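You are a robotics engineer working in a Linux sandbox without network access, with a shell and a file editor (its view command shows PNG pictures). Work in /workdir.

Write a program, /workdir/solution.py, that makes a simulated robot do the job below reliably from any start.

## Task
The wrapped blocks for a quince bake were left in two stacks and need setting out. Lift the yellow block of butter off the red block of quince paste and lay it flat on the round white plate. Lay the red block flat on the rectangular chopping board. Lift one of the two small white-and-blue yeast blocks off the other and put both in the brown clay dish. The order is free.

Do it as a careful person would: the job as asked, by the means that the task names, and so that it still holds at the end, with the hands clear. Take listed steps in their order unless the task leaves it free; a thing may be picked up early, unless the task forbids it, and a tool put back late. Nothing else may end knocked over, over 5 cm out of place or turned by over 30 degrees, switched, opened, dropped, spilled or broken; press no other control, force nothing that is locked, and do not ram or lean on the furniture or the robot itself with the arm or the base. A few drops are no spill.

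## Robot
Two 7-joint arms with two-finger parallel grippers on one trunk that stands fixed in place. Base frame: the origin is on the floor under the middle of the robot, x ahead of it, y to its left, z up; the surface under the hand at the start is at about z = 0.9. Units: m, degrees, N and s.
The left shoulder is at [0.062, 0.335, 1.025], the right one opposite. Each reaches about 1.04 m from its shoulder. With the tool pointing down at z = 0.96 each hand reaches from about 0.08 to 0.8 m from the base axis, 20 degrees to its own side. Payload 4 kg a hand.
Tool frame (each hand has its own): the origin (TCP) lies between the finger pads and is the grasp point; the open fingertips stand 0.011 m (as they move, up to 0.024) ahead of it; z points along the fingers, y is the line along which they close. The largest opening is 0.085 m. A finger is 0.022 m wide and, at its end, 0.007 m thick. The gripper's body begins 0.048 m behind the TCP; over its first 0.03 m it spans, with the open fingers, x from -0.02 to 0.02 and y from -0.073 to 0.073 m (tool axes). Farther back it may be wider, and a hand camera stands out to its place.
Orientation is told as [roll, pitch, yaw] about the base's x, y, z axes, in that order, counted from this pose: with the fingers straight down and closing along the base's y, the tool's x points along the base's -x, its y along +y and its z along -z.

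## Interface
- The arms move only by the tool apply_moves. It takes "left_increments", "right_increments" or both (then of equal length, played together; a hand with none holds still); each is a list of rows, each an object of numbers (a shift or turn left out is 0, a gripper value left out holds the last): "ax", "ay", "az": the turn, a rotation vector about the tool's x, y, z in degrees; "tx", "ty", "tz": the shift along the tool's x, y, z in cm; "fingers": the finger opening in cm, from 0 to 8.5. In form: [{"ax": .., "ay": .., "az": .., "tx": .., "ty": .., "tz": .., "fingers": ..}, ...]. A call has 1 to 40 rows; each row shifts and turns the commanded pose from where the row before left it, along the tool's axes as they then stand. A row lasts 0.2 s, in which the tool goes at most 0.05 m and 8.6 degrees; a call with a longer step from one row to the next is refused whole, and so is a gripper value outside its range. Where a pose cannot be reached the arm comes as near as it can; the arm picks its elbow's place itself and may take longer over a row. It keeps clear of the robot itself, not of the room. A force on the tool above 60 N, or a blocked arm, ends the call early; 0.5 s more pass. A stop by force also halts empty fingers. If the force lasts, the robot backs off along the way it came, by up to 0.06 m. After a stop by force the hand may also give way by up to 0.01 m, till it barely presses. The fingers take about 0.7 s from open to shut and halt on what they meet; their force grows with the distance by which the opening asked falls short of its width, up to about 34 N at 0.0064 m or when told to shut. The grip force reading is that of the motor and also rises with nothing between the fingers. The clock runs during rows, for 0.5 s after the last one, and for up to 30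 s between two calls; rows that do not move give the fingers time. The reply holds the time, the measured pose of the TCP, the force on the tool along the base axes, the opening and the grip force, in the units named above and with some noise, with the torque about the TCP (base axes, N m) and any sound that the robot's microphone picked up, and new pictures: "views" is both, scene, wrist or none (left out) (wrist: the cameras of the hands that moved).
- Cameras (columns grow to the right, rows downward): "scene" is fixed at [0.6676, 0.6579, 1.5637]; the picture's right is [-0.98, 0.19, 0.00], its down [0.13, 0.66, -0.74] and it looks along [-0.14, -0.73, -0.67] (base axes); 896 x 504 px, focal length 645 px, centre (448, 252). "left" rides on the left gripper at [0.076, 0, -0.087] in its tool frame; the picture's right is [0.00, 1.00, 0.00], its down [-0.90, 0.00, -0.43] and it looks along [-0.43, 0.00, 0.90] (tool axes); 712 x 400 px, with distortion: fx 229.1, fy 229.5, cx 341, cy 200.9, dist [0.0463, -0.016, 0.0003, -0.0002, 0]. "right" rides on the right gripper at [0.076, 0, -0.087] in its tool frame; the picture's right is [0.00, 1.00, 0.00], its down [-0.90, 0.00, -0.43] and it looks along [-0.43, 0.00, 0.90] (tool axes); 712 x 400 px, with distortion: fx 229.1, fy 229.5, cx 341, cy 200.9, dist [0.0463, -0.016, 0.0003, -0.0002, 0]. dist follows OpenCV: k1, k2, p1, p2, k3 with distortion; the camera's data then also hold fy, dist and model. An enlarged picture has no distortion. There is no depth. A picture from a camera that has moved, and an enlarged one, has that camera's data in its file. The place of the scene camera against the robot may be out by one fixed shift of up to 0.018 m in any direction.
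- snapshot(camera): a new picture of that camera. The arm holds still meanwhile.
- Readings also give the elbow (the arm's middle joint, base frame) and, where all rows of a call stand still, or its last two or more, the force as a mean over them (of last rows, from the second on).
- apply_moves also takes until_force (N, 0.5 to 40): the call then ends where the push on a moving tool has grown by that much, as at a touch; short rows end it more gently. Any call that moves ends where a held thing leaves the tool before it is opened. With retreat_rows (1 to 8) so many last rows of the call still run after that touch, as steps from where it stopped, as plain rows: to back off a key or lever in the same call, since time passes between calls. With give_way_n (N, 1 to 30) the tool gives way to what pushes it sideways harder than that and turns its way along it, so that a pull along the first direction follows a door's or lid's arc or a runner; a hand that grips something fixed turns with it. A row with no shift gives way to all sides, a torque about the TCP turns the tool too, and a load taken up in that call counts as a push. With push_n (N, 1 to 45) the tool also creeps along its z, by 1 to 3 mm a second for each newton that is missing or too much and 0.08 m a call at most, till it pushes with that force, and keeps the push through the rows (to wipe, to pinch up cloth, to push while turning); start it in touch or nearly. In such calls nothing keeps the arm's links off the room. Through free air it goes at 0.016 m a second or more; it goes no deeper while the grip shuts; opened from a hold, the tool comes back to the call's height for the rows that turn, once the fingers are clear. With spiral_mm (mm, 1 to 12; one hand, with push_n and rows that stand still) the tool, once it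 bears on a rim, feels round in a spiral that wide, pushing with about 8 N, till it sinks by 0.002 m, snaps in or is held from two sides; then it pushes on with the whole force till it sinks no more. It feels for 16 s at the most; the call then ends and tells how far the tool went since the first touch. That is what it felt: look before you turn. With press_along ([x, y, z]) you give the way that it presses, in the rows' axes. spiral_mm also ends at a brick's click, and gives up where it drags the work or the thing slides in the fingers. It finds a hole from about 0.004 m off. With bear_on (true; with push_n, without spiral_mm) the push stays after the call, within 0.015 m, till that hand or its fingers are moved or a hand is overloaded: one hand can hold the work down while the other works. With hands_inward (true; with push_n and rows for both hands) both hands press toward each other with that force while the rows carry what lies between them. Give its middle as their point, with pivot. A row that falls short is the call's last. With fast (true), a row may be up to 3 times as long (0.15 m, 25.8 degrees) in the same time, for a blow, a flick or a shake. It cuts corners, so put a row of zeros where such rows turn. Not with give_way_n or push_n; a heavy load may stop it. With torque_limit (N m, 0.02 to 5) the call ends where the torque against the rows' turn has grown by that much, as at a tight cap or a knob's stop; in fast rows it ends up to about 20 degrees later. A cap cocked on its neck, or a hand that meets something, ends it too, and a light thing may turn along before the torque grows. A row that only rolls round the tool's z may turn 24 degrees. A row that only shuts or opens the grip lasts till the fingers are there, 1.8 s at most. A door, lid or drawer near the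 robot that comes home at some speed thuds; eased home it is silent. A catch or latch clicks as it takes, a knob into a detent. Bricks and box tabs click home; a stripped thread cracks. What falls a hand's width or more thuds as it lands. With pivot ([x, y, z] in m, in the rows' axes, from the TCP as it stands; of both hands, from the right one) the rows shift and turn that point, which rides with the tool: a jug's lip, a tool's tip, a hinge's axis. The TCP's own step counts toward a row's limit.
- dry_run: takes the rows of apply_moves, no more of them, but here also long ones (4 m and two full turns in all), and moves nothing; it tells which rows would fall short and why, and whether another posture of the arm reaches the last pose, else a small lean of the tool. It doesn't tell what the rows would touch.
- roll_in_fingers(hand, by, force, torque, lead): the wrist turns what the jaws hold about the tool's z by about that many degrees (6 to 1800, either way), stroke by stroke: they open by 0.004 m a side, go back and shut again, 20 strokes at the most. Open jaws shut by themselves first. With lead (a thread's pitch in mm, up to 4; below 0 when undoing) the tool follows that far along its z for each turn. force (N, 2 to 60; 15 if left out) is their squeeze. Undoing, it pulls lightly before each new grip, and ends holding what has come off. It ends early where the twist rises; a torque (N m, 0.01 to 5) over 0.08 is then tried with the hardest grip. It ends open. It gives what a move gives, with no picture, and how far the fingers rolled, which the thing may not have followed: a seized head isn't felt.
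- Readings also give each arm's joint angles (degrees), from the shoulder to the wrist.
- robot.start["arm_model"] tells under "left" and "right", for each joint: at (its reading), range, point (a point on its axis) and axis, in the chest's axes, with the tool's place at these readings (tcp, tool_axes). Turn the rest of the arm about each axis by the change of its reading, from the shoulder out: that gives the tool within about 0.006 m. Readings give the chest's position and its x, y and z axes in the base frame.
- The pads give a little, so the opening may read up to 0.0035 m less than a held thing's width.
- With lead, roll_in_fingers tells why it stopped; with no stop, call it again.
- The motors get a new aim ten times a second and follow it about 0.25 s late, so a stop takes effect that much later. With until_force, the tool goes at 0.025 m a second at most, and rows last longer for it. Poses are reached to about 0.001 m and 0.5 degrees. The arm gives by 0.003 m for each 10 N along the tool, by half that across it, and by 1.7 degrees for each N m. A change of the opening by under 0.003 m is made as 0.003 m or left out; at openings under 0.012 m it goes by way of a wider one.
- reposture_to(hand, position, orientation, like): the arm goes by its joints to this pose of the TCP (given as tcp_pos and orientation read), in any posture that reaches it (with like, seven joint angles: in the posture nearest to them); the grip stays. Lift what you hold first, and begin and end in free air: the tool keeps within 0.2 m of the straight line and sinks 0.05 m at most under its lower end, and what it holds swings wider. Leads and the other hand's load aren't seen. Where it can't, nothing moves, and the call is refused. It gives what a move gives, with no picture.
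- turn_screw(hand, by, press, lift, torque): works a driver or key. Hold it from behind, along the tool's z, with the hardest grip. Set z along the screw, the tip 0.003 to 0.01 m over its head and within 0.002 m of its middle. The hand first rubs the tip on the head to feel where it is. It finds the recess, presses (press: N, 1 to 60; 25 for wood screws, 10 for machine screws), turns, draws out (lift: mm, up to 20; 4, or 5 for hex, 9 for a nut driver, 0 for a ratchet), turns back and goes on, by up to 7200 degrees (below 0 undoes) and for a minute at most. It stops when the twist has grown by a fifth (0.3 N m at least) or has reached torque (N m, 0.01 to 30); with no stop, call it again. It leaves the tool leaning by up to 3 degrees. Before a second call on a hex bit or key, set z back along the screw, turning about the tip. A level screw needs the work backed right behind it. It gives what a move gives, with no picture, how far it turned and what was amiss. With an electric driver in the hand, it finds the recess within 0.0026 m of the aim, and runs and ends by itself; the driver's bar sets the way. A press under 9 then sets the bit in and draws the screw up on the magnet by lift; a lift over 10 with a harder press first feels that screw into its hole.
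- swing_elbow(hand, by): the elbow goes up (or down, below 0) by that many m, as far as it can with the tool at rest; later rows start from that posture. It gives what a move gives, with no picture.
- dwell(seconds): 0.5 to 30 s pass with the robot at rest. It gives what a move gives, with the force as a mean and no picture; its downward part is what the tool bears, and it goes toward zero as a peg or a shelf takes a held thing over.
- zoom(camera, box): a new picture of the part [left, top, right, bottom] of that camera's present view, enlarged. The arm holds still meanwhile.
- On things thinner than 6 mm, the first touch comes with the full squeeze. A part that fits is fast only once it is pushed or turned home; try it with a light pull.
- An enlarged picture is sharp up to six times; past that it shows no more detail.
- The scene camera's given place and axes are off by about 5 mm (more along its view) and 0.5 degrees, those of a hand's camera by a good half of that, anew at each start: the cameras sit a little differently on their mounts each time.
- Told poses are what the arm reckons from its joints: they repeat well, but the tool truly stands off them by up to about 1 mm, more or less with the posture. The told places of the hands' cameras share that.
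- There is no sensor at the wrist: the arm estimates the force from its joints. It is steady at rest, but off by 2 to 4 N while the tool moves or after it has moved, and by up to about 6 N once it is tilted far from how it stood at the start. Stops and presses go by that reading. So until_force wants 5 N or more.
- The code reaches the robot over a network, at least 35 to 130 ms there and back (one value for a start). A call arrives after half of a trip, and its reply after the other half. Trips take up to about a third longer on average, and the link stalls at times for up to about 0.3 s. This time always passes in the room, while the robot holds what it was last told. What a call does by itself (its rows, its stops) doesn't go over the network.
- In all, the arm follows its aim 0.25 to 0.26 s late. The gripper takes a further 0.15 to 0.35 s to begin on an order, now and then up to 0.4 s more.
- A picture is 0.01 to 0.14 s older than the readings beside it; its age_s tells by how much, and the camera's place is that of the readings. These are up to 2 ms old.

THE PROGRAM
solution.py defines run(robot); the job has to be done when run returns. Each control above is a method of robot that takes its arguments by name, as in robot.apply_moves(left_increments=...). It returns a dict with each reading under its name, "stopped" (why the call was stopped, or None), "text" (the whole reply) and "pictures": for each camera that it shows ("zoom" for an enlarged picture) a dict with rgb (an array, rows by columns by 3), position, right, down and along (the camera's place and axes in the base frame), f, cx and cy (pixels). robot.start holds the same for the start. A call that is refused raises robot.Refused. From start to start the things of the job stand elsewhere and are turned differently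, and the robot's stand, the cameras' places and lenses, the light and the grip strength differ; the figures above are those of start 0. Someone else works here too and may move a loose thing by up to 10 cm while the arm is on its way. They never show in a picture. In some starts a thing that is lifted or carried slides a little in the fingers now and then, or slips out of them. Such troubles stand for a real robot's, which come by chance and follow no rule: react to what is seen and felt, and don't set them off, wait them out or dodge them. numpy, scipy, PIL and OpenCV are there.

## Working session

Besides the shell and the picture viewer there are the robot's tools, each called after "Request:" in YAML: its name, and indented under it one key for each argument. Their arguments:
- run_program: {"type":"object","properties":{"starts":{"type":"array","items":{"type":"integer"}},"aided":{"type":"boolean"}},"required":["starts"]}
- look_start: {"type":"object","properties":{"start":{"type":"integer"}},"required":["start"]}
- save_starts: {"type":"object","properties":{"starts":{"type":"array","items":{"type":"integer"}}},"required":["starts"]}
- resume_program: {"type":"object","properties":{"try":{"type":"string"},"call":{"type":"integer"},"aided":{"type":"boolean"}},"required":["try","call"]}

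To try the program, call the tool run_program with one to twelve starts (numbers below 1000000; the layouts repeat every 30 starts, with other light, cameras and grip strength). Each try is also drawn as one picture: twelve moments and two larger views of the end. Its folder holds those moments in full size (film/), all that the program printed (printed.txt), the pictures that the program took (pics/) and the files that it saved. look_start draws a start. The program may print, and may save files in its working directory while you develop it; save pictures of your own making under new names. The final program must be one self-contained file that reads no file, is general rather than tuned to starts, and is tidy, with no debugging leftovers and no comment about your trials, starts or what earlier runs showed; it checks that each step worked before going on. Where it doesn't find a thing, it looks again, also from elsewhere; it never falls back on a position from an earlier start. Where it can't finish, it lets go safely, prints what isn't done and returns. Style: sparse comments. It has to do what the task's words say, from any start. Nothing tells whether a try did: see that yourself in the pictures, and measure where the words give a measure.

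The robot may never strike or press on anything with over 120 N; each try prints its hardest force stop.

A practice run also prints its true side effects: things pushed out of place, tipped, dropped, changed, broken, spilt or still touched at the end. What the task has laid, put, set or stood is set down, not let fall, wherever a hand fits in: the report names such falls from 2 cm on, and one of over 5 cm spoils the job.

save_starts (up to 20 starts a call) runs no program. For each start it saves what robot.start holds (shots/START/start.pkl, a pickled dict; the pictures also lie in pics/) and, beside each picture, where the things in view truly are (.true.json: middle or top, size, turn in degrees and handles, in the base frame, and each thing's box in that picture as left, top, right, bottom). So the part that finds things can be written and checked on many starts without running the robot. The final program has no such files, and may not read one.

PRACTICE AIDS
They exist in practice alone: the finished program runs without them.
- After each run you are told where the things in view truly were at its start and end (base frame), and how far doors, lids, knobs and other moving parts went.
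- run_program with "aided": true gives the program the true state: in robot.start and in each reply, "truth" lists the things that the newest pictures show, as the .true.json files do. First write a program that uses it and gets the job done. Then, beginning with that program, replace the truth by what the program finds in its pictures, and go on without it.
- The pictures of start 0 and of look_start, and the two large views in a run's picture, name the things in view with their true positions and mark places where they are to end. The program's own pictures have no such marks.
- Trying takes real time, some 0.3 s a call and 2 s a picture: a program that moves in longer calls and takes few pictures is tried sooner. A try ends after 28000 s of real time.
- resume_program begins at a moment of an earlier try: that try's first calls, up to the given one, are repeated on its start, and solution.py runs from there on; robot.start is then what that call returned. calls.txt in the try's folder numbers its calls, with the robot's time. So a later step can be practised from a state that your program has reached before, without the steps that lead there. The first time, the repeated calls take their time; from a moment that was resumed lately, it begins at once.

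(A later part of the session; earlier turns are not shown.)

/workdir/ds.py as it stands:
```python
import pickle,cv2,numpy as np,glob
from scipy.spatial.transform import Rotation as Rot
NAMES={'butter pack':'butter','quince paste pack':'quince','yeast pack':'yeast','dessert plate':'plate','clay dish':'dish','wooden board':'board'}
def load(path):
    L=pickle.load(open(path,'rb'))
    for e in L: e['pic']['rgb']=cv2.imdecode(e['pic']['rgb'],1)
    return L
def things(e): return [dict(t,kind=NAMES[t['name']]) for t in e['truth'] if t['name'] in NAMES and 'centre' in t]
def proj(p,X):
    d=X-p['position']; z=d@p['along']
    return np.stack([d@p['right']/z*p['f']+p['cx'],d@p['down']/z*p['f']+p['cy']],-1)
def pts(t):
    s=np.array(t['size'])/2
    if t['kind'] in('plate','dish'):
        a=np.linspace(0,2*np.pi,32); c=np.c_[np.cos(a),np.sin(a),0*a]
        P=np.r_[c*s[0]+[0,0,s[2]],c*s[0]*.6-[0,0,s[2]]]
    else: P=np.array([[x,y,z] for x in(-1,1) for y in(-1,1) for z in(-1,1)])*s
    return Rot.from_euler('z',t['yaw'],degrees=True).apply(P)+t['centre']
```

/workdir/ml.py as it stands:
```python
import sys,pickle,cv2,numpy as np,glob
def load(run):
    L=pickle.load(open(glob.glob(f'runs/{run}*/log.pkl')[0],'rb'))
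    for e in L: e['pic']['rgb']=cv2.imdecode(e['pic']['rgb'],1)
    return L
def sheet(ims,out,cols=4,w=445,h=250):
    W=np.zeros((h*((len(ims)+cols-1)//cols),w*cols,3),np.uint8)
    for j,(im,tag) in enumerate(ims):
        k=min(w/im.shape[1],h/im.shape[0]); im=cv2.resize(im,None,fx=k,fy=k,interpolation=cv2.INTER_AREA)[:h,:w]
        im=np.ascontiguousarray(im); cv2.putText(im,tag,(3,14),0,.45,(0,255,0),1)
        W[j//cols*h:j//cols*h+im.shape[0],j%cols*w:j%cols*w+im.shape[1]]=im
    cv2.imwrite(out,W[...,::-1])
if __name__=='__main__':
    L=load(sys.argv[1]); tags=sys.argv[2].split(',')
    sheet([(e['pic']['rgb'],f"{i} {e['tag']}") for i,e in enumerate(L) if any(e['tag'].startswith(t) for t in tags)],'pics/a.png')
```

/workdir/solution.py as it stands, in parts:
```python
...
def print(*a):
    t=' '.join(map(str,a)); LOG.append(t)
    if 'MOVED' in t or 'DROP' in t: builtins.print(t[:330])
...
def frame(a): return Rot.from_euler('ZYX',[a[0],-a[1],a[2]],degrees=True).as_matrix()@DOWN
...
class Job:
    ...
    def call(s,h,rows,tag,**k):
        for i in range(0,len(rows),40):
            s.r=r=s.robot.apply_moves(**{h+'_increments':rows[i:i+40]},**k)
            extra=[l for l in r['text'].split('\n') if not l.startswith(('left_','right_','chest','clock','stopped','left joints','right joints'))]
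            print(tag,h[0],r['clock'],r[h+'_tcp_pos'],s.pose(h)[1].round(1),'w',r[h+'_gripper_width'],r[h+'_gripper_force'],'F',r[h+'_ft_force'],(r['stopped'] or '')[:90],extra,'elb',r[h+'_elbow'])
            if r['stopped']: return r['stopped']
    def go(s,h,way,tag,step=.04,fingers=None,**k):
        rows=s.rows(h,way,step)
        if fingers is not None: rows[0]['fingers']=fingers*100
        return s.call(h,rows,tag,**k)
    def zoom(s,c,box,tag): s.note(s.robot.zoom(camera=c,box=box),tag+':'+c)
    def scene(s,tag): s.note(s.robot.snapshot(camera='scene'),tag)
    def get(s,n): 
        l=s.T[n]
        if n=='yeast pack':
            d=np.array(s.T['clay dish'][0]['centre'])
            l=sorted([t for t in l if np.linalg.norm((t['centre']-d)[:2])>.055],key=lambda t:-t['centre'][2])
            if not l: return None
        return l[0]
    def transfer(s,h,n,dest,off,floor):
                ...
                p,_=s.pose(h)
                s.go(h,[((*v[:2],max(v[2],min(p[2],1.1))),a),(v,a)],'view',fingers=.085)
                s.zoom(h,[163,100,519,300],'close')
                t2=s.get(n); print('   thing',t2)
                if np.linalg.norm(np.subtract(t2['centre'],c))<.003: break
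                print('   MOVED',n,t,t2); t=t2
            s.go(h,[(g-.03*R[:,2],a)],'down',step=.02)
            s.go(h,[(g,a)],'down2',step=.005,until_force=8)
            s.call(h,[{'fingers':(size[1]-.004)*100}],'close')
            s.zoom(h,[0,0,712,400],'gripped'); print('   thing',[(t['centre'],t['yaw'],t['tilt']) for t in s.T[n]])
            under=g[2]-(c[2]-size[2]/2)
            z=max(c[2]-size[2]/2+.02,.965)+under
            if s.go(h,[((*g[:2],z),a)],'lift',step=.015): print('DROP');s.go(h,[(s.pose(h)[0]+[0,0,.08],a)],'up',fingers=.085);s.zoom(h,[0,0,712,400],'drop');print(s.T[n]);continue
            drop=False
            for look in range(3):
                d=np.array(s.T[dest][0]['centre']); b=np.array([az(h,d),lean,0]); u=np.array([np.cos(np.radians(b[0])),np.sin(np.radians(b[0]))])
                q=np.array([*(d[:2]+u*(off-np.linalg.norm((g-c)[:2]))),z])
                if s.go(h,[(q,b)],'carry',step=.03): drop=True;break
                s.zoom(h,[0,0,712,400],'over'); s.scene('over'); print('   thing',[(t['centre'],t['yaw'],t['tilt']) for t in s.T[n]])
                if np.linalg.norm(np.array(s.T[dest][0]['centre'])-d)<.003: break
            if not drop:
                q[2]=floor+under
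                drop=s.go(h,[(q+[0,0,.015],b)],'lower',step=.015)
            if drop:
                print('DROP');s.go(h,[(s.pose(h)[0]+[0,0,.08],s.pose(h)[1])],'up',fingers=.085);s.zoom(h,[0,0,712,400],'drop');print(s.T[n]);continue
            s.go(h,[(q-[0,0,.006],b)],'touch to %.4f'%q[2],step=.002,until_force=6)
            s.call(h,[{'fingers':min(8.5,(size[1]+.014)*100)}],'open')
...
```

View /workdir/pics/a.png

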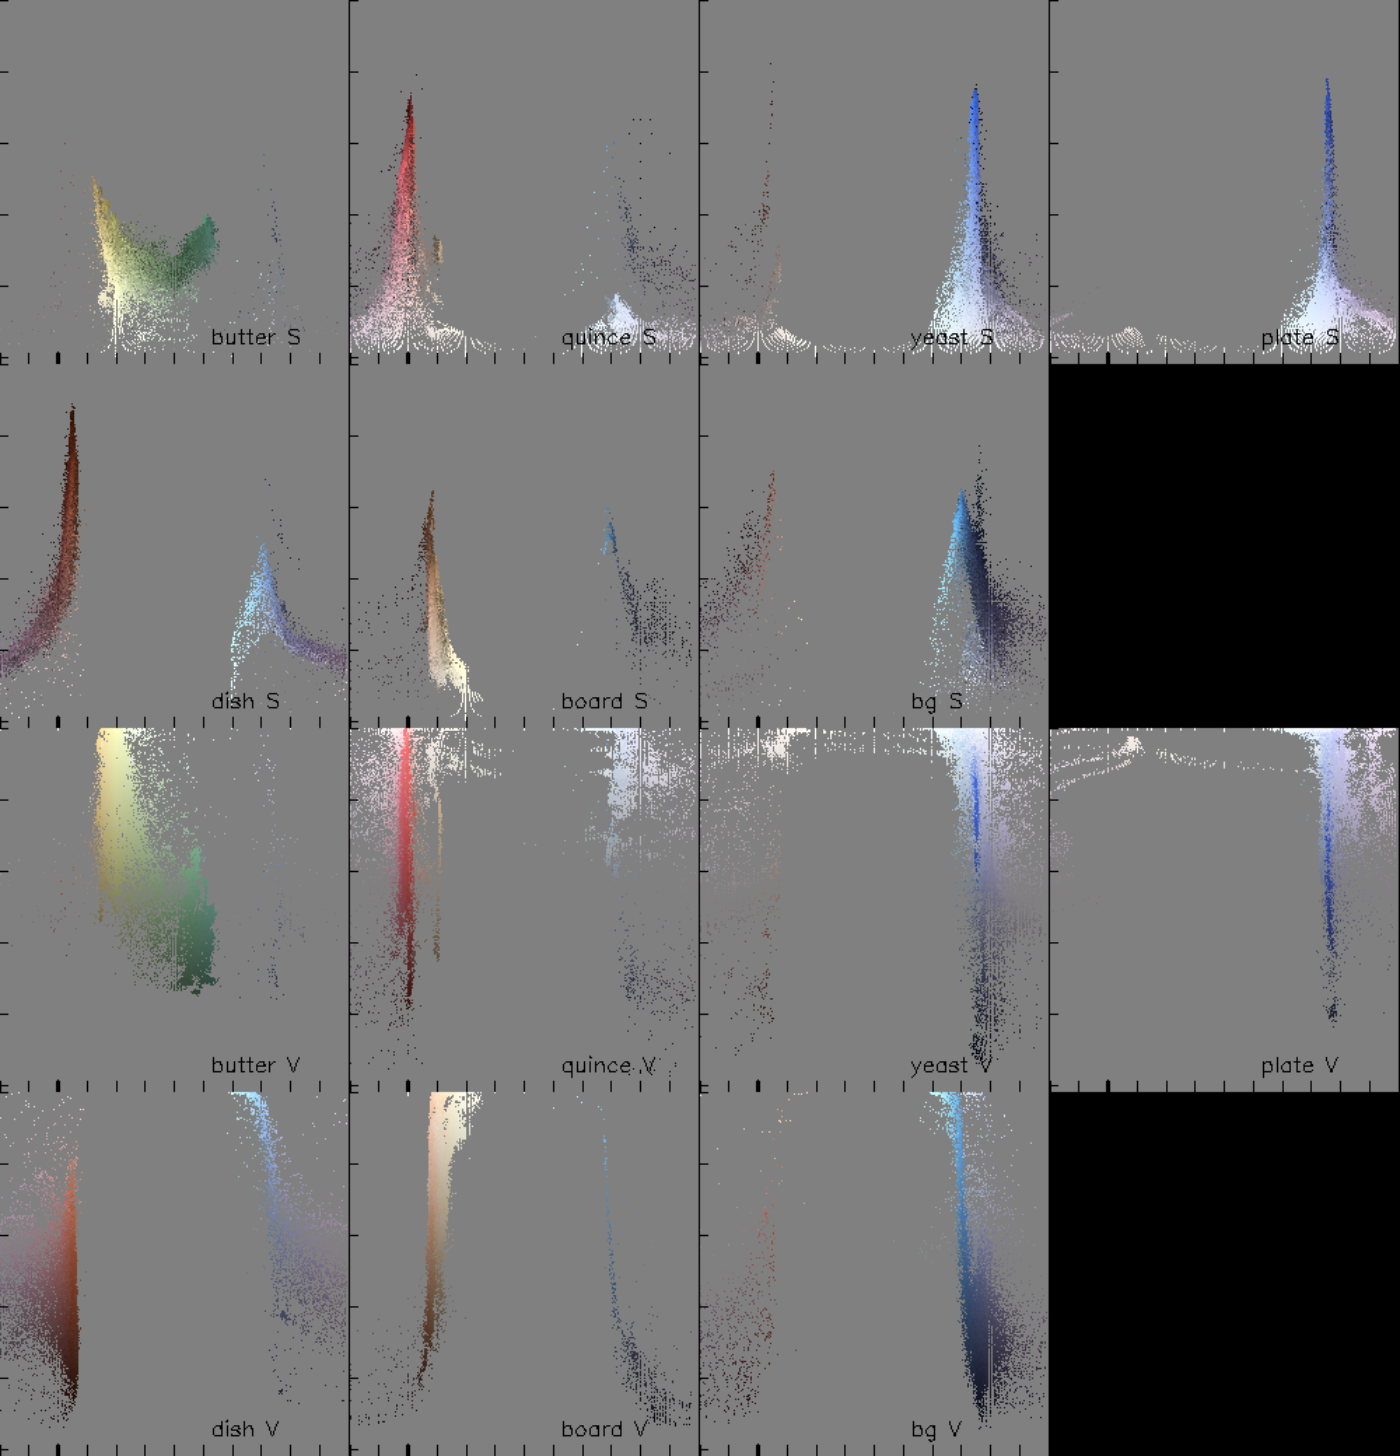

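```bash
cd /workdir; cp solution.py aided1.py; python3 - <<'E'
s=open('aided1.py').read()
s=s.replace("""            s.call(h,[{'fingers':(size[1]-.004)*100}],'close')
""","""            for d in (.003,.006,.009,.012,size[1]):
                s.call(h,[{'fingers':(size[1]-d)*100}],'close'); builtins.print(n[:6],d,s.r[h+'_gripper_width'],s.r[h+'_gripper_force'],end='; ')
            builtins.print()
            if off>=-.02:
                sg=1 if h=='left' else -1; o='right' if h=='left' else 'left'
                s.go(h,[((*g[:2],1.1),a),((.5,.12*sg,1.25),(-90*sg,80,0))],'show')
                s.go(o,[((.5,-.2*sg,1.2),(90*sg,30,0)),((.5,-.10*sg,1.17),(90*sg,85,0))],'show') ; s.zoom(o,[180,20,540,220],'under')
                s.go(o,[((.45,-.25*sg,1.2),(90*sg,30,0)),((.38,-.335*sg,1.15),(0,25,0))],'park')
                s.go(h,[((*g[:2],1.1),a),((*g[:2],1.0),a)],'show')
""")
s=s.replace("s.zoom(h,[0,0,712,400],'gripped');","").replace("s.scene('over');","")
s=s.replace("\n             print('   thing',[(t['centre'],t['yaw'],t['tilt']) for t in s.T[n]])\n            under","\n            under")
open('solution.py','w').write(s)
E
python3 -m py_compile solution.py
```

```text
(no output)
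```

Request:
run_program:
  starts: [13]
  aided: true

```text
start 13: the program ran to its end; ended at 155 s after 99 calls; force stops 0; side effects: none; picture: runs/006_start13/film.png
truly, at the start (base frame, m): butter pack middle [0.46, 0.09, 0.97], turned -90.0 degrees; dessert plate top [0.548, 0.379, 0.904], turned 97.0 degrees; quince paste pack middle [0.46, 0.09, 0.925], turned 0.0 degrees; wooden board middle [0.695, 0.068, 0.909], turned -15.0 degrees; yeast pack middle [0.46, -0.07, 0.952], turned -90.0 degrees; clay dish top [0.459, -0.287, 0.906], turned -54.0 degrees; yeast pack middle [0.46, -0.07, 0.917], turned -90.0 degrees; clay dish middle [0.459, -0.287, 0.921], turned -54.0 degrees; dessert plate middle [0.548, 0.379, 0.91], turned 97.0 degrees
truly, at the end (base frame, m): butter pack middle [0.549, 0.379, 0.929], turned 5.0 degrees; dessert plate top [0.548, 0.379, 0.904], turned 97.0 degrees; quince paste pack middle [0.677, 0.075, 0.943], turned -23.0 degrees; wooden board middle [0.695, 0.068, 0.909], turned -15.0 degrees; yeast pack middle [0.481, -0.285, 0.923], turned -173.0 degrees; clay dish top [0.459, -0.287, 0.906], turned -54.0 degrees; yeast pack middle [0.435, -0.29, 0.923], turned -173.0 degrees; clay dish middle [0.459, -0.287, 0.921], turned -54.0 degrees; dessert plate middle [0.548, 0.379, 0.91], turned 97.0 degrees; serving spoon middle [0.674, 0.632, 1.066], turned -119.0 degrees; nylon turner middle [0.657, 0.663, 1.035], turned -179.0 degrees
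truly, parts that move: soap pump slides from 0 (shut) to 18 (open) mm: -0 at the start, -0 to -0 on the way, -0 at the end; wide top drawer slides from 0 (shut) to 400 (open) mm: 0 at the start, 0 to 0 on the way, 0 at the end; water filter lever turns from 0 (shut) to 80 (open) degrees: 0 at the start, 0 to 0 on the way, 0 at the end
butter 0.003 0.0592 3.8; butter 0.006 0.0584 11.7; butter 0.009 0.0579 17.9; butter 0.012 0.0576 23.1; butter 0.06 0.0576 22.9; 
quince 0.003 0.0691 5.1; quince 0.006 0.0685 12.2; quince 0.009 0.0675 17.5; quince 0.012 0.0672 22.3; quince 0.07 0.0672 22.7; 
yeast  0.003 0.0347 18.2; yeast  0.006 0.0347 18.0; yeast  0.009 0.0347 23.4; yeast  0.012 0.0347 23.7; yeast  0.035 0.0347 23.9; 
yeast  0.003 0.0347 18.1; yeast  0.006 0.0347 18.1; yeast  0.009 0.0347 23.9; yeast  0.012 0.0347 23.6; yeast  0.035 0.0347 22.9;
```

```bash
cd /workdir; python3 - <<'E'
from ml import *
L=load('006'); sheet([(e['pic']['rgb'],e['tag']) for e in L if e['tag'].startswith(('under','end'))],'pics/a.png',2,600,337)
E
```

```text
(no output)
```

View /workdir/pics/a.png

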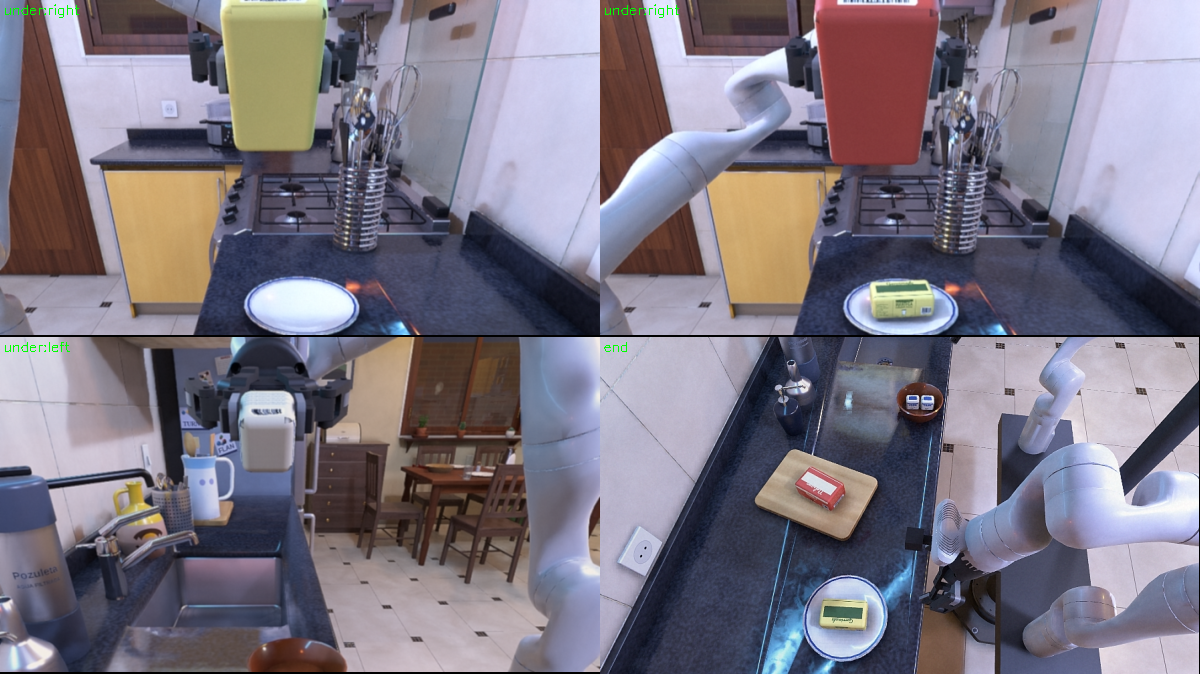

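```bash
cd /workdir; mkdir -p src; cat > src/a_head.py <<'E'
"""Set out the wrapped blocks: butter on the plate, quince paste on the board, yeast in the dish.

Things are found by fitting their known shapes to their outlines in the hand cameras' pictures.
"""
import itertools
from dataclasses import dataclass, replace
from functools import lru_cache

import cv2
import numpy as np
from scipy.ndimage import maximum_filter
from scipy.spatial.transform import Rotation

COUNTER = 0.9
SIZE = {
    "butter": (0.10, 0.06, 0.04),
    "quince": (0.11, 0.07, 0.05),
    "yeast": (0.04, 0.035, 0.035),
    "plate": (0.19, 0.19, 0.02),
    "dish": (0.144, 0.144, 0.042),
    "board": (0.28, 0.20, 0.018),
}
PLACE_OF = {"butter": "plate", "quince": "board", "yeast": "dish"}
# Height above the counter by distance from the middle.
PROFILE = {
    "plate": ((0.0, 0.06, 0.085, 0.095), (0.008, 0.009, 0.02, 0.02)),
    "dish": ((0.0, 0.055, 0.066, 0.072), (0.006, 0.006, 0.042, 0.042)),
}
FOOT_RADIUS = {"plate": 0.055, "dish": 0.056}
EDGE_RADIUS = 0.004
UP = np.array([0.0, 0.0, 1.0])
SIGNS = np.array(list(itertools.product((-1.0, 1.0), repeat=3)))


# ---------------------------------------------------------------- shapes

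def turn(axis, degrees):
    return Rotation.from_rotvec(np.multiply(axis, degrees), degrees=True).as_matrix()


def wrap(degrees):
    return (degrees + 180) % 360 - 180


def bearing(vector):
    return np.degrees(np.arctan2(vector[1], vector[0]))


def toward(degrees):
    return np.array([np.cos(np.radians(degrees)), np.sin(np.radians(degrees)), 0.0])


def apart(a, b):
    return float(np.hypot(a[0] - b[0], a[1] - b[1]))


def lattice(low, high, step):
    """Points that fill a box."""
    lines = [np.linspace(a, b, int(np.ceil(abs(b - a) / step)) + 1) for a, b in zip(low, high)]
    return np.stack(np.meshgrid(*lines), -1).reshape(-1, len(lines))


@lru_cache(maxsize=None)
def hull_of(kind, size):
    half = np.array(size) / 2
    if kind in PROFILE:
        ring = np.array([toward(a) for a in range(0, 360, 8)])
        return np.vstack([ring * half[0] + UP * half[2], ring * FOOT_RADIUS[kind] - UP * half[2]])
    if kind == "board":
        arc = np.array([toward(a) for a in range(0, 91, 15)])
        return np.vstack([s * (half + 0.02 * (arc - [1, 1, 0])) for s in SIGNS])
    ball = lattice((0, 0, 0), (1, 1, 1), 1)[1:]
    ball /= np.linalg.norm(ball, axis=1, keepdims=True)
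    return np.vstack([s * (half + EDGE_RADIUS * (ball - 1)) for s in SIGNS])


@dataclass(eq=False)
class Thing:
    kind: str
    pos: np.ndarray
    rot: np.ndarray
    size: tuple
    match: float = 0.0

    def hull(self):
        return self.pos + hull_of(self.kind, self.size) @ self.rot.T

    @property
    def top(self):
        return self.hull()[:, 2].max()

    @property
    def bottom(self):
        return self.hull()[:, 2].min()

    @property
    def upright_axis(self):
        return int(np.argmax(abs(self.rot[2])))

    @property
    def tilt(self):
        return np.degrees(np.arccos(min(1.0, abs(self.rot[2]).max())))

    def levelled(self):
        axis = self.rot[:, self.upright_axis]
        fix = Rotation.align_vectors(UP, axis * np.sign(axis[2]))[0].as_matrix()
        return replace(self, rot=fix @ self.rot)

    def gap(self, points):
        """Distance of each point from the thing, below zero inside it."""
        local = (points - self.pos) @ self.rot
        if self.kind in PROFILE:
            radius = np.hypot(local[:, 0], local[:, 1])
            radii, heights = PROFILE[self.kind]
            height = points[:, 2] - COUNTER
            above = height - np.interp(radius, radii, heights)
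            inward = np.interp(height, heights[1:3], radii[1:3]) - radius
            on_wall = (height > heights[1]) & (height < heights[2])
            above = np.where(on_wall, np.minimum(height - heights[1], inward), above)
            return np.maximum(above, radius - radii[-1])
        excess = abs(local) - np.array(self.size) / 2
        return np.linalg.norm(np.maximum(excess, 0), axis=1) + np.minimum(excess.max(1), 0)


def fingertip_lead(opening):
    """How far the fingertips stand ahead of the TCP."""
    return np.sqrt(0.057 ** 2 - max(opening / 2 - 0.005, 0) ** 2) - 0.033


def hand_boxes(opening):
    """Fingers, their links, the gripper's body and the camera as boxes in the tool's frame."""
    inner, tip = opening / 2, fingertip_lead(opening)
    boxes = []
    for s in (-1, 1):
        boxes += [((-0.011, s * inner, tip - 0.02), (0.011, s * (inner + 0.008), tip)),
                  ((-0.013, s * inner, tip - 0.04), (0.013, s * (inner + 0.015), tip - 0.02)),
                  ((-0.02, s * (inner + 0.003), -0.048), (0.02, s * (inner + 0.03), tip - 0.045))]
    return boxes + [((-0.02, -0.073, -0.078), (0.02, 0.073, -0.048)),
                    ((-0.065, -0.045, -0.16), (0.1, 0.045, -0.08))]
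E
cat > src/b_vision.py <<'E'


# ---------------------------------------------------------------- vision

GOOD_MATCH = 0.7
# How far a fit may shift (m) and turn (rad) a thing, along and about three axes.
SLIDING = (0.05, 0.05, 1e-5, 1e-5, 1e-5, 1.0)
LEVEL = (0.05, 0.05, 0.02, 1e-5, 1e-5, 1.0)
FREE = (0.05, 0.05, 0.02, 0.3, 0.3, 1.0)
IN_FINGERS = (0.02, 0.001, 0.02, 0.002, 0.05, 0.01)


def ramp(x, a, b):
    return np.clip((x - a) / (b - a), 0, 1)


def colour_maps(rgb):
    """For each kind of thing, how well each pixel's colour suits it."""
    hue, sat, val = cv2.split(cv2.cvtColor(rgb, cv2.COLOR_RGB2HSV))

    def hues(low, high, soft):
        return ramp(abs(wrap(hue - (low + high) / 2)), (high - low) / 2 + soft, (high - low) / 2)

    white = ramp(sat, 0.36, 0.24) * ramp(val, 0.45, 0.65)
    blue = hues(218, 236, 6) * ramp(sat, 0.2, 0.3) * ramp(val + sat, 0.85, 1.05)
    pale = ramp(rgb[..., 0], 0.4, 0.6) * hues(215, 420, 20) * ramp(sat, 0.36, 0.24)
    pale = np.maximum(pale, ramp(sat, 0.14, 0.07) * white)
    return {
        "butter": hues(47, 165, 8) * ramp(sat, 0.03, 0.09) * ramp(val, 0.12, 0.22),
        "quince": hues(-20, 6, 8) * ramp(sat, 0.2, 0.32) * ramp(val, 0.22, 0.36),
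        "yeast": np.maximum(np.maximum(pale, blue), white * ramp(rgb[..., 0], 0.6, 0.75)),
        "plate": np.maximum(white, blue),
        "dish": hues(4, 22, 14) * ramp(sat, 0.22, 0.42) * ramp(val, 0.1, 0.25),
        "board": hues(22, 62, 8) * ramp(sat, 0.02, 0.07) * ramp(sat, 0.7, 0.55) * ramp(val, 0.3, 0.45),
    }


class View:
    """An enlarged (so undistorted) picture, with the hand that took it masked out."""

    def __init__(self, picture, tcp, axes, opening):
        self.eye = np.array(picture["position"])
        self.axes = np.array([picture[k] for k in ("right", "down", "along")])
        self.focal = picture["f"]
        self.centre = np.array([picture["cx"], picture["cy"]]) - 0.5
        self.rgb = cv2.GaussianBlur(picture["rgb"].astype(np.float32) / 255, (0, 0), 0.8)
        self.colours = colour_maps(self.rgb)
        self.clear = np.ones(self.rgb.shape[:2], np.float32)
        for low, high in hand_boxes(opening)[:-1]:
            box = np.add(low, high) / 2 + SIGNS * (abs(np.subtract(high, low)) / 2 + 0.003)
            self.blank(self.clear, tcp + box @ axes.T)

    def project(self, points):
        local = (points - self.eye) @ self.axes.T
        depth = np.maximum(local[:, 2], 0.005)
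        return local[:, :2] / depth[:, None] * self.focal + self.centre, depth

    def blank(self, mask, points):
        cv2.fillConvexPoly(mask, cv2.convexHull(self.project(points)[0].astype(np.int32)), 0)

    def visible(self, blocks):
        mask = self.clear.copy()
        for block in blocks:
            self.blank(mask, replace(block, size=tuple(np.add(block.size, 0.005))).hull())
        return mask

    def from_above(self, image, corner, cell, shape):
        """The image laid onto a level grid whose first cell is at corner."""
        plane = self.axes @ np.column_stack([[cell, 0, 0], [0, cell, 0], corner - self.eye])
        lens = np.array([[self.focal, 0, self.centre[0]], [0, self.focal, self.centre[1]], [0, 0, 1]])
        return cv2.warpPerspective(image, lens @ plane, shape, flags=cv2.INTER_LINEAR | cv2.WARP_INVERSE_MAP)

    def outline(self, thing, count=80):
        """Points along the thing's outline, with their outward normals in the picture."""
        points = thing.hull()
        pixels, depth = self.project(points)
        ring = cv2.convexHull(pixels.astype(np.float32), returnPoints=False)[:, 0]
        ring = np.append(ring, ring[0])
        sides = np.diff(pixels[ring], axis=0)
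        lengths = np.linalg.norm(sides, axis=1)
        ends = np.cumsum(lengths)
        at = (np.arange(count) + 0.5) / count * ends[-1]
        side = np.searchsorted(ends, at)
        a, b = ring[side], ring[side + 1]
        share = 1 - (ends[side] - at) / lengths[side]
        share = share * depth[a] / (share * depth[a] + (1 - share) * depth[b])
        normals = sides[side][:, ::-1] * [1, -1] / lengths[side, None]
        return points[a] + share[:, None] * (points[b] - points[a]), normals

    def edges(self, thing, mask, reach):
        """Seek the thing's edge within reach of each visible outline point.

        Gives the offsets found, their strengths, their slopes by the thing's
        shift and turn, and the size of a pixel there.
        """
        points, normals = self.outline(thing)
        pixels, depth = self.project(points)
        grain = depth / self.focal
        step = max(reach / 12, 0.0004, np.median(grain) / 3)
        half, band = int(np.ceil(reach / step)), max(3, int(0.002 / step))
        along = np.arange(-half - band, half + band + 1) * step
        spots = (pixels[:, None] + normals[:, None] * (along / grain[:, None])[..., None]).astype(np.float32)
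        colour, rgb, clear = (cv2.remap(image, spots, None, cv2.INTER_LINEAR)
                              for image in (self.colours[thing.kind], self.rgb, mask))
        mid = np.arange(band, band + 2 * half + 1)
        total = np.cumsum(np.pad(colour, ((0, 0), (1, 0))), axis=1)
        inside = (total[:, mid] - total[:, mid - band]) / band
        outside = (total[:, mid + band + 1] - total[:, mid + 1]) / band
        jump = np.linalg.norm(rgb[:, mid + 2] - rgb[:, mid - 2], axis=2)
        strength = (0.3 * inside + 0.7 * np.maximum(inside - outside, 0)) * jump / (jump + 0.08)
        strength *= (clear[:, mid - band] > 0.99) & (clear[:, mid + band] > 0.99)
        best = np.argmax(strength * (1 - 0.4 * (along[mid] / reach) ** 2), axis=1)
        seen = clear[:, half:half + 2 * band + 1].min(1) > 0.99
        slant = (normals * (pixels - self.centre)).sum(1) / self.focal
        push = np.column_stack([normals, -slant]) @ self.axes
        slopes = np.hstack([push, np.cross(points - thing.pos, push)])
        return along[mid][best][seen], strength[np.arange(len(best)), best][seen], slopes[seen], grain[seen]


def fit(thing, views, slack, others=(), axes=np.eye(3), reaches=(0.014, 0.014, 0.009, 0.006, 0.004, 0.003, 0.003)):
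    """Move the thing, as far as slack allows, till its outline lies on the pictures' edges."""
    masks = [view.visible([b for b in others if hides(b, thing, view)]) for view in views]
    basis = np.kron(np.eye(2), axes)
    prior = basis @ np.diag((0.002 / np.array(slack)) ** 2) @ basis.T
    moved = np.zeros(6)
    for reach in reaches:
        offset, strength, slopes, _ = map(np.concatenate, zip(*(
            view.edges(thing, mask, reach) for view, mask in zip(views, masks))))
        step = np.zeros(6)
        for scale in (reach, reach / 2, reach / 4):
            weight = strength / (1 + ((offset - slopes @ step) / scale) ** 2) ** 2
            weighted = slopes.T * weight
            step = np.linalg.solve(weighted @ slopes + prior, weighted @ offset - prior @ moved)
        moved += step
        thing = replace(thing, pos=thing.pos + step[:3], rot=Rotation.from_rotvec(step[3:]).as_matrix() @ thing.rot)
    return replace(thing, match=min(match(thing, view, mask) for view, mask in zip(views, masks)))


def hides(block, thing, view):
    nearer = np.linalg.norm(block.pos - view.eye) < np.linalg.norm(thing.pos - view.eye)
    return block.kind in PLACE_OF and (nearer or thing.kind not in PLACE_OF)


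def match(thing, view, mask):
    """The share of the visible outline that lies on a clear edge."""
    offset, strength, _, grain = view.edges(thing, mask, 0.004)
    tolerance = 0.0015 + grain + 0.005 * thing.size[0]
    return float((ramp(strength, 0.1, 0.5) * np.exp(-(offset / tolerance) ** 2)).sum() / max(len(offset), 28))


def rests(kind):
    """Size and turn for each way in which a thing of this kind may lie."""
    size = SIZE[kind]
    ways = [(size, np.eye(3))]
    if kind in PLACE_OF:
        on_side = (size, turn((1, 0, 0), 90))
        stacked = (size[:2] + (2 * size[2],), np.eye(3))
        ways += [stacked if kind == "yeast" else on_side, (size, turn((0, 1, 0), 90))]
    return ways


def stencil(kind, length, width, yaw, cell):
    """Weights that reward the thing's colour just inside its top's rim and punish it just outside."""
    line = np.arange(-int(length / cell * 0.7) - 4, int(length / cell * 0.7) + 5) * cell
    x, y = np.meshgrid(line, line)
    if kind in PROFILE:
        out = np.hypot(x, y) - length / 2
    else:
        c, s, _ = toward(yaw)
        out = np.maximum(abs(c * x + s * y) - length / 2, abs(c * y - s * x) - width / 2)
    inner, outer = (out < 0) & (out > -0.016), (out > 0.002) & (out < 0.012)
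    return (inner / inner.sum() - 0.6 * outer / outer.sum()).astype(np.float32)


def guesses(kind, views, middle, span, others):
    """The likeliest poses within span of middle, judged by colour alone."""
    cell = 0.003 if kind in PLACE_OF else 0.005
    cells = int(2 * span / cell)
    floors = {"butter": (0.005, 0.03, 0.05), "quince": (0.0, 0.018), "yeast": (0.003, 0.025)}.get(kind, (0.0,))
    found = []
    for (size, rot), floor in itertools.product(rests(kind), floors):
        length, width, height = abs(rot) @ size
        corner = np.array([middle[0] - span, middle[1] - span, COUNTER + floor + height])
        cover = [b for b in others if b.kind in PLACE_OF and (kind not in PLACE_OF or b.top > corner[2] - 0.01)]
        evidence = sum(view.from_above((view.colours[kind] - 0.4) * view.visible(cover), corner, cell, (cells, cells))
                       for view in views)
        yaws = [0] if kind in PROFILE else range(0, 180, 10 if kind == "board" else 15)
        scores = np.array([cv2.filter2D(evidence, -1, stencil(kind, max(length, width), min(length, width), yaw, cell),
                                        borderType=cv2.BORDER_CONSTANT) for yaw in yaws])
        best = scores.max(0)
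        peaks = np.argwhere((best == maximum_filter(best, 15)) & (best > 0.08 * len(views)))
        for row, col in sorted(peaks, key=lambda p: -best[p[0], p[1]])[:3]:
            pos = corner + [col * cell, row * cell, -height / 2]
            yaw = yaws[scores[:, row, col].argmax()] + (90 if width > length else 0)
            found.append((best[row, col], Thing(kind, pos, turn(UP, yaw) @ rot, size)))
    return [thing for _, thing in sorted(found, key=lambda f: -f[0])[:10]]
E
cat > ev.py <<'E'
import sys,time
exec(open('src/a_head.py').read()+open('src/b_vision.py').read())
import ds,glob
def mkview(e):
    h=e['tag'].split(':')[1]; r=e['r']
    R=Rotation.from_euler('xyz',r[h+'_orientation'],degrees=True).as_matrix()@np.diag([-1.,1,-1])
    return View(e['pic'],np.array(r[h+'_tcp_pos']),R,r[h+'_gripper_width'])
def truth(e): return [Thing(t['kind'],np.array(t['centre']),turn(UP,t['yaw']),SIZE[t['kind']]) for t in ds.things(e)]
def draw(v,things):
    im=(v.rgb*255*(.6+.4*v.clear[...,None])).astype(np.uint8)
    for t in things:
        for p in v.project(v.outline(t)[0])[0]: cv2.circle(im,(int(p[0]),int(p[1])),2,(255,0,255),-1)
    return im
if __name__=='__main__':
  bad=[];stats={}
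  for f in sorted(glob.glob('runs/00[45]*/log.pkl')):
    if 'start11' in f: continue
    L=ds.load(f)
    for i,e in enumerate(L):
        tag=e['tag']
        if not tag.startswith(tuple(sys.argv[1].split(','))) or ':' not in tag: continue
        v=mkview(e); T=truth(e); h=tag.split(':')[1]; tcp=np.array(e['r'][h+'_tcp_pos'])
        if tag.startswith('survey'): kinds=['butter','quince','plate','board'] if h=='left' else ['yeast','dish']
        elif tag.startswith('over'): kinds=[min([t for t in T if t.kind not in PLACE_OF],key=lambda t:apart(t.pos,tcp)).kind]
        else: kinds=[min([t for t in T if t.kind in PLACE_OF],key=lambda t:apart(t.pos,v.eye)-t.pos[2]*.2).kind]
        for k in kinds:
            c=[t for t in T if t.kind==k]
            if not c: continue
            t=min(c,key=lambda t:apart(t.pos,v.eye)-t.pos[2]*.2)
            others=[o for o in T if o is not t and not(o.kind=='yeast' and k=='yeast' and apart(o.pos,t.pos)<.01)]
            t0=time.time()
            G=guesses(k,[v],(.62,.05) if tag.startswith('survey') else v.eye,.6 if tag.startswith('survey') else .2,others)
            F=[fit(g,[v],LEVEL if k in PLACE_OF else SLIDING,others) for g in G]
            if not F: print(f,i,tag,k,'NONE'); continue
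            b=max(F,key=lambda x:x.match); rest=[x.match for x in F if apart(x.pos,b.pos)>.03]
            d=(b.pos-t.pos)*1000; d[2]=(b.top-t.top)*1000
            dy=(bearing(b.rot[:,0] if b.upright_axis!=0 else b.rot[:,1])-bearing(t.rot[:,0])+45)%90-45 if k not in PROFILE else 0
            stats.setdefault((tag.split(':')[0],k),[]).append([*d,dy,b.match,max(rest+[0]),time.time()-t0])
            if np.hypot(*d[:2])>6 or b.match<.7 or max(rest+[0])>b.match-.15: print(f[5:16],i,tag,k,d.round(1),round(dy),round(b.match,2),round(max(rest+[0]),2),b.size,b.upright_axis); bad.append((draw(v,[b]),f'{f[5:16]} {i} {k} {b.match:.2f}'))
  np.set_printoptions(suppress=True,precision=2,linewidth=200)
  for k,s in stats.items(): s=np.array(s); print(k,len(s),'mean',s.mean(0),'sd',s.std(0)[:4],'maxabs',abs(s).max(0)[[0,1,2,3,5]],'minmatch',s[:,4].min().round(2))
  import ml
  if bad: ml.sheet(bad[:12],'pics/a.png',3,593,333)
E
python3 ev.py survey,close,over,placed
```

```text
004_start0/ 3 survey:left butter [ 14.8 -17.9 -45.5] -1 0.56 0.46 (0.1, 0.06, 0.04) 1
004_start0/ 4 survey:right dish [-14.9  -4.1  -0. ] 0 0.46 0 (0.144, 0.144, 0.042) 2
004_start0/ 6 close:left butter [ 8.   3.1 -1.8] 0 0.84 0.07 (0.1, 0.06, 0.04) 1
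004_start0/ 8 over:left plate [-5.8  2.4 -0. ] 0 0.74 0.31 (0.19, 0.19, 0.02) 2
004_start0/ 14 over:left board [-4.7  5.7 -0. ] 0 0.8 0.33 (0.28, 0.2, 0.018) 2
004_start0/ 20 over:right dish [-5.4 -2.5 -0. ] 0 0.68 0 (0.144, 0.144, 0.042) 2
004_start0/ 26 over:right dish [-6.9 -1.5 -0. ] 0 0.7 0 (0.144, 0.144, 0.042) 2
005_start1/ 3 survey:left butter [ -5.5 -16.2 -19.6] 1 0.87 0.64 (0.1, 0.06, 0.04) 2
005_start1/ 3 survey:left quince [15.4 21.4  0. ] 3 0.61 0.38 (0.11, 0.07, 0.05) 2
005_start1/ 3 survey:left plate [-0.1 -0.9 -0. ] 0 0.64 0.2 (0.19, 0.19, 0.02) 2
005_start1/ 3 survey:left board [-4.3  5.1 -0. ] 0 0.64 0 (0.28, 0.2, 0.018) 2
005_start1/ 4 survey:right yeast [ -6.6  -0.5 -14.7] 0 0.7 0.43 (0.04, 0.035, 0.035) 2
005_start1/ 28 placed:right yeast [ 0.2 -3.  -6.8] 0 0.98 0.96 (0.04, 0.035, 0.035) 2
005_start10 3 survey:left board [-6.1 -0.5 -0. ] 0 0.74 0 (0.28, 0.2, 0.018) 2
005_start10 8 over:left plate [-2.6 -1.6 -0. ] 0 0.66 0.45 (0.19, 0.19, 0.02) 2
005_start10 14 over:left board [-3.6  5.  -0. ] 0 0.79 0.07 (0.28, 0.2, 0.018) 2
005_start10 28 placed:right yeast [ 1.2 -4.7 -1.5] 0 0.98 0.95 (0.04, 0.035, 0.035) 2
005_start12 3 survey:left butter [  3.1 -13.8 -16.8] -1 0.72 0.46 (0.1, 0.06, 0.04) 2
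005_start12 3 survey:left plate [-1.2 -6.6 -0. ] 0 0.8 0.26 (0.19, 0.19, 0.02) 2
005_start12 4 survey:right yeast [-3.9 -5.1 19.6] 0 0.9 0.33 (0.04, 0.035, 0.035) 0
005_start12 4 survey:right dish [-1.8 -1.2 -0. ] 0 0.6 0 (0.144, 0.144, 0.042) 2
005_start12 8 over:left plate [-4.6 -2.2 -0. ] 0 0.65 0 (0.19, 0.19, 0.02) 2
005_start12 34 over:right dish [-0.3 -0.4 -0. ] 0 0.7 0 (0.144, 0.144, 0.042) 2
005_start2/ 4 survey:right yeast [ -6.3  13.1 -19.4] 1 0.81 0.56 (0.04, 0.035, 0.07) 2
005_start2/ 28 placed:right yeast [-2.  -0.1 -4.2] 1 0.98 0.92 (0.04, 0.035, 0.035) 2
005_start3/ 3 survey:left plate [-1.8 -6.9 -0. ] 0 0.98 0.22 (0.19, 0.19, 0.02) 2
005_start3/ 3 survey:left board [-5.8  3.2 -0. ] 0 0.77 0 (0.28, 0.2, 0.018) 2
005_start3/ 4 survey:right yeast [ -9.4  38.5 -36.9] -1 0.81 0.62 (0.04, 0.035, 0.035) 2
005_start3/ 8 over:left plate [-4.4 -3.5 -0. ] 0 0.59 0.53 (0.19, 0.19, 0.02) 2
005_start3/ 14 over:left board [-5.6  4.8 -0. ] 0 0.71 0.37 (0.28, 0.2, 0.018) 2
005_start3/ 26 over:right dish [6.5 2.8 0. ] 0 0.79 0 (0.144, 0.144, 0.042) 2
005_start3/ 28 placed:right yeast [4.7 3.6 1.4] 0 0.97 0.92 (0.04, 0.035, 0.035) 2
005_start4/ 3 survey:left butter [  3.8 -22.4   4.9] -1 0.64 0.53 (0.1, 0.06, 0.04) 0
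005_start4/ 3 survey:left quince [22.7 19.7 -1.7] 1 0.45 0.2 (0.11, 0.07, 0.05) 2
005_start4/ 28 placed:right yeast [-0.4  0.2 -9. ] 0 0.98 0.95 (0.04, 0.035, 0.035) 2
005_start5/ 3 survey:left butter [ -3.7 -14.5 -26.3] 0 0.78 0.36 (0.1, 0.06, 0.04) 2
005_start5/ 4 survey:right yeast [-136.7 -173.    -9.5] -4 0.57 0.47 (0.04, 0.035, 0.035) 2
005_start5/ 32 placed:right yeast [-4.3 -2.7 -7.7] -1 0.98 0.95 (0.04, 0.035, 0.035) 2
005_start6/ 3 survey:left butter [  2.2  -5.7 -11.1] 0 0.72 0.69 (0.1, 0.06, 0.04) 2
005_start6/ 4 survey:right yeast [ -3.    6.8 -16.4] 0 0.96 0.37 (0.04, 0.035, 0.07) 2
005_start6/ 28 placed:right yeast [ -1.5   1.7 -10.2] 1 0.98 0.93 (0.04, 0.035, 0.035) 2
005_start7/ 4 survey:right yeast [ -1.6  14.2 -17.6] -1 0.89 0.39 (0.04, 0.035, 0.07) 2
005_start7/ 4 survey:right dish [-2.4  0.4 -0. ] 0 0.53 0 (0.144, 0.144, 0.042) 2
005_start7/ 8 over:left plate [-4.5 -4.2 -0. ] 0 0.7 0.23 (0.19, 0.19, 0.02) 2
005_start7/ 21 over:right dish [-1.4  1.9 -0. ] 0 0.6 0 (0.144, 0.144, 0.042) 2
005_start7/ 29 placed:right yeast [-0.3  3.  -5.3] -1 0.97 0.86 (0.04, 0.035, 0.035) 2
005_start8/ 3 survey:left butter [ -2.9 -10.1 -16. ] 1 0.87 0.43 (0.1, 0.06, 0.04) 2
005_start8/ 4 survey:right yeast [ -7.4  13.2 -29. ] 1 0.59 0.5 (0.04, 0.035, 0.035) 2
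005_start8/ 4 survey:right dish [-0.6  2.9 -0. ] 0 0.67 0 (0.144, 0.144, 0.042) 2
005_start8/ 30 placed:right yeast [-1.1  0.6 -7.6] 1 0.97 0.9 (0.04, 0.035, 0.035) 2
005_start9/ 3 survey:left butter [ 3.7 -0.2 -2.7] 0 0.71 0.68 (0.1, 0.06, 0.04) 2
005_start9/ 4 survey:right yeast [  0.    8.2 -16.5] 0 0.94 0.4 (0.04, 0.035, 0.07) 2
005_start9/ 4 survey:right dish [-1.1  3.3 -0. ] 0 0.61 0 (0.144, 0.144, 0.042) 2
005_start9/ 32 placed:right yeast [-0.2  0.7 -4. ] 0 0.98 0.87 (0.04, 0.035, 0.035) 2
('survey', 'butter') 12 mean [  0.77  -9.37 -13.51   0.02   0.79   0.4    0.72] sd [ 5.17  7.17 12.56  0.62] maxabs [14.76 22.37 45.45  1.26  0.69] minmatch 0.56
('survey', 'quince') 12 mean [ 1.66  3.45 -1.43  0.66  0.81  0.22  0.5 ] sd [8.22 7.79 4.4  1.  ] maxabs [22.68 21.36 14.44  2.97  0.39] minmatch 0.45
('survey', 'plate') 12 mean [-1.38 -2.91 -0.    0.    0.84  0.22  0.02] sd [1.54 2.59 0.   0.  ] maxabs [4.09 6.92 0.   0.   0.26] minmatch 0.64
('survey', 'board') 12 mean [-3.44  1.18 -0.   -0.02  0.78  0.06  0.05] sd [2.27 2.52 0.   0.46] maxabs [6.15 5.12 0.   1.24 0.42] minmatch 0.64
('survey', 'yeast') 12 mean [-14.98  -6.37 -15.31  -0.46   0.83   0.45   0.42] sd [36.81 51.34 12.89  1.39] maxabs [136.67 172.98  36.9    3.85   0.62] minmatch 0.57
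('survey', 'dish') 12 mean [-2.72  0.09 -0.    0.    0.7   0.03  0.01] sd [4.1  2.87 0.   0.  ] maxabs [14.88  5.02  0.    0.    0.23] minmatch 0.46
('close', 'butter') 12 mean [ 0.06  0.31 -4.72  0.05  0.94  0.3   0.16] sd [2.54 1.87 2.13 0.19] maxabs [7.95 3.71 7.92 0.43 0.71] minmatch 0.79
('over', 'plate') 12 mean [-3.86 -1.46 -0.    0.    0.73  0.15  0.01] sd [1.49 1.83 0.   0.  ] maxabs [5.8  4.19 0.   0.   0.53] minmatch 0.59
('placed', 'butter') 12 mean [-0.66 -1.09  2.58  0.25  0.87  0.11  0.16] sd [ 2.67  1.28 22.31  0.28] maxabs [ 5.47  3.08 52.22  0.85  0.45] minmatch 0.74
('close', 'quince') 17 mean [-0.4  -1.21 -4.99 -0.07  0.97  0.39  0.12] sd [1.7  1.85 2.   0.2 ] maxabs [2.69 5.08 7.78 0.46 0.41] minmatch 0.93
('over', 'board') 12 mean [-3.26  2.8  -0.    0.06  0.83  0.24  0.03] sd [1.6  1.94 0.   0.17] maxabs [5.63 5.73 0.   0.48 0.64] minmatch 0.71
('placed', 'quince') 12 mean [-0.63 -0.41 -5.71 -0.07  0.98  0.4   0.12] sd [1.75 1.45 2.19 0.2 ] maxabs [ 3.76  2.95 10.22  0.41  0.45] minmatch 0.97
('close', 'yeast') 26 mean [-0.07 -0.63 -4.93  0.07  0.97  0.53  0.11] sd [1.97 1.83 3.23 0.37] maxabs [ 4.34  4.39 11.2   0.65  0.75] minmatch 0.94
('over', 'dish') 24 mean [-1.37 -0.5  -0.    0.    0.83  0.    0.01] sd [3.1 2.2 0.  0. ] maxabs [6.88 5.77 0.   0.   0.  ] minmatch 0.6
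('placed', 'yeast') 24 mean [-0.41 -0.28 -4.98 -0.03  0.97  0.63  0.11] sd [2.36 2.28 3.55 0.49] maxabs [ 4.74  4.77 10.18  0.85  0.96] minmatch 0.89
```

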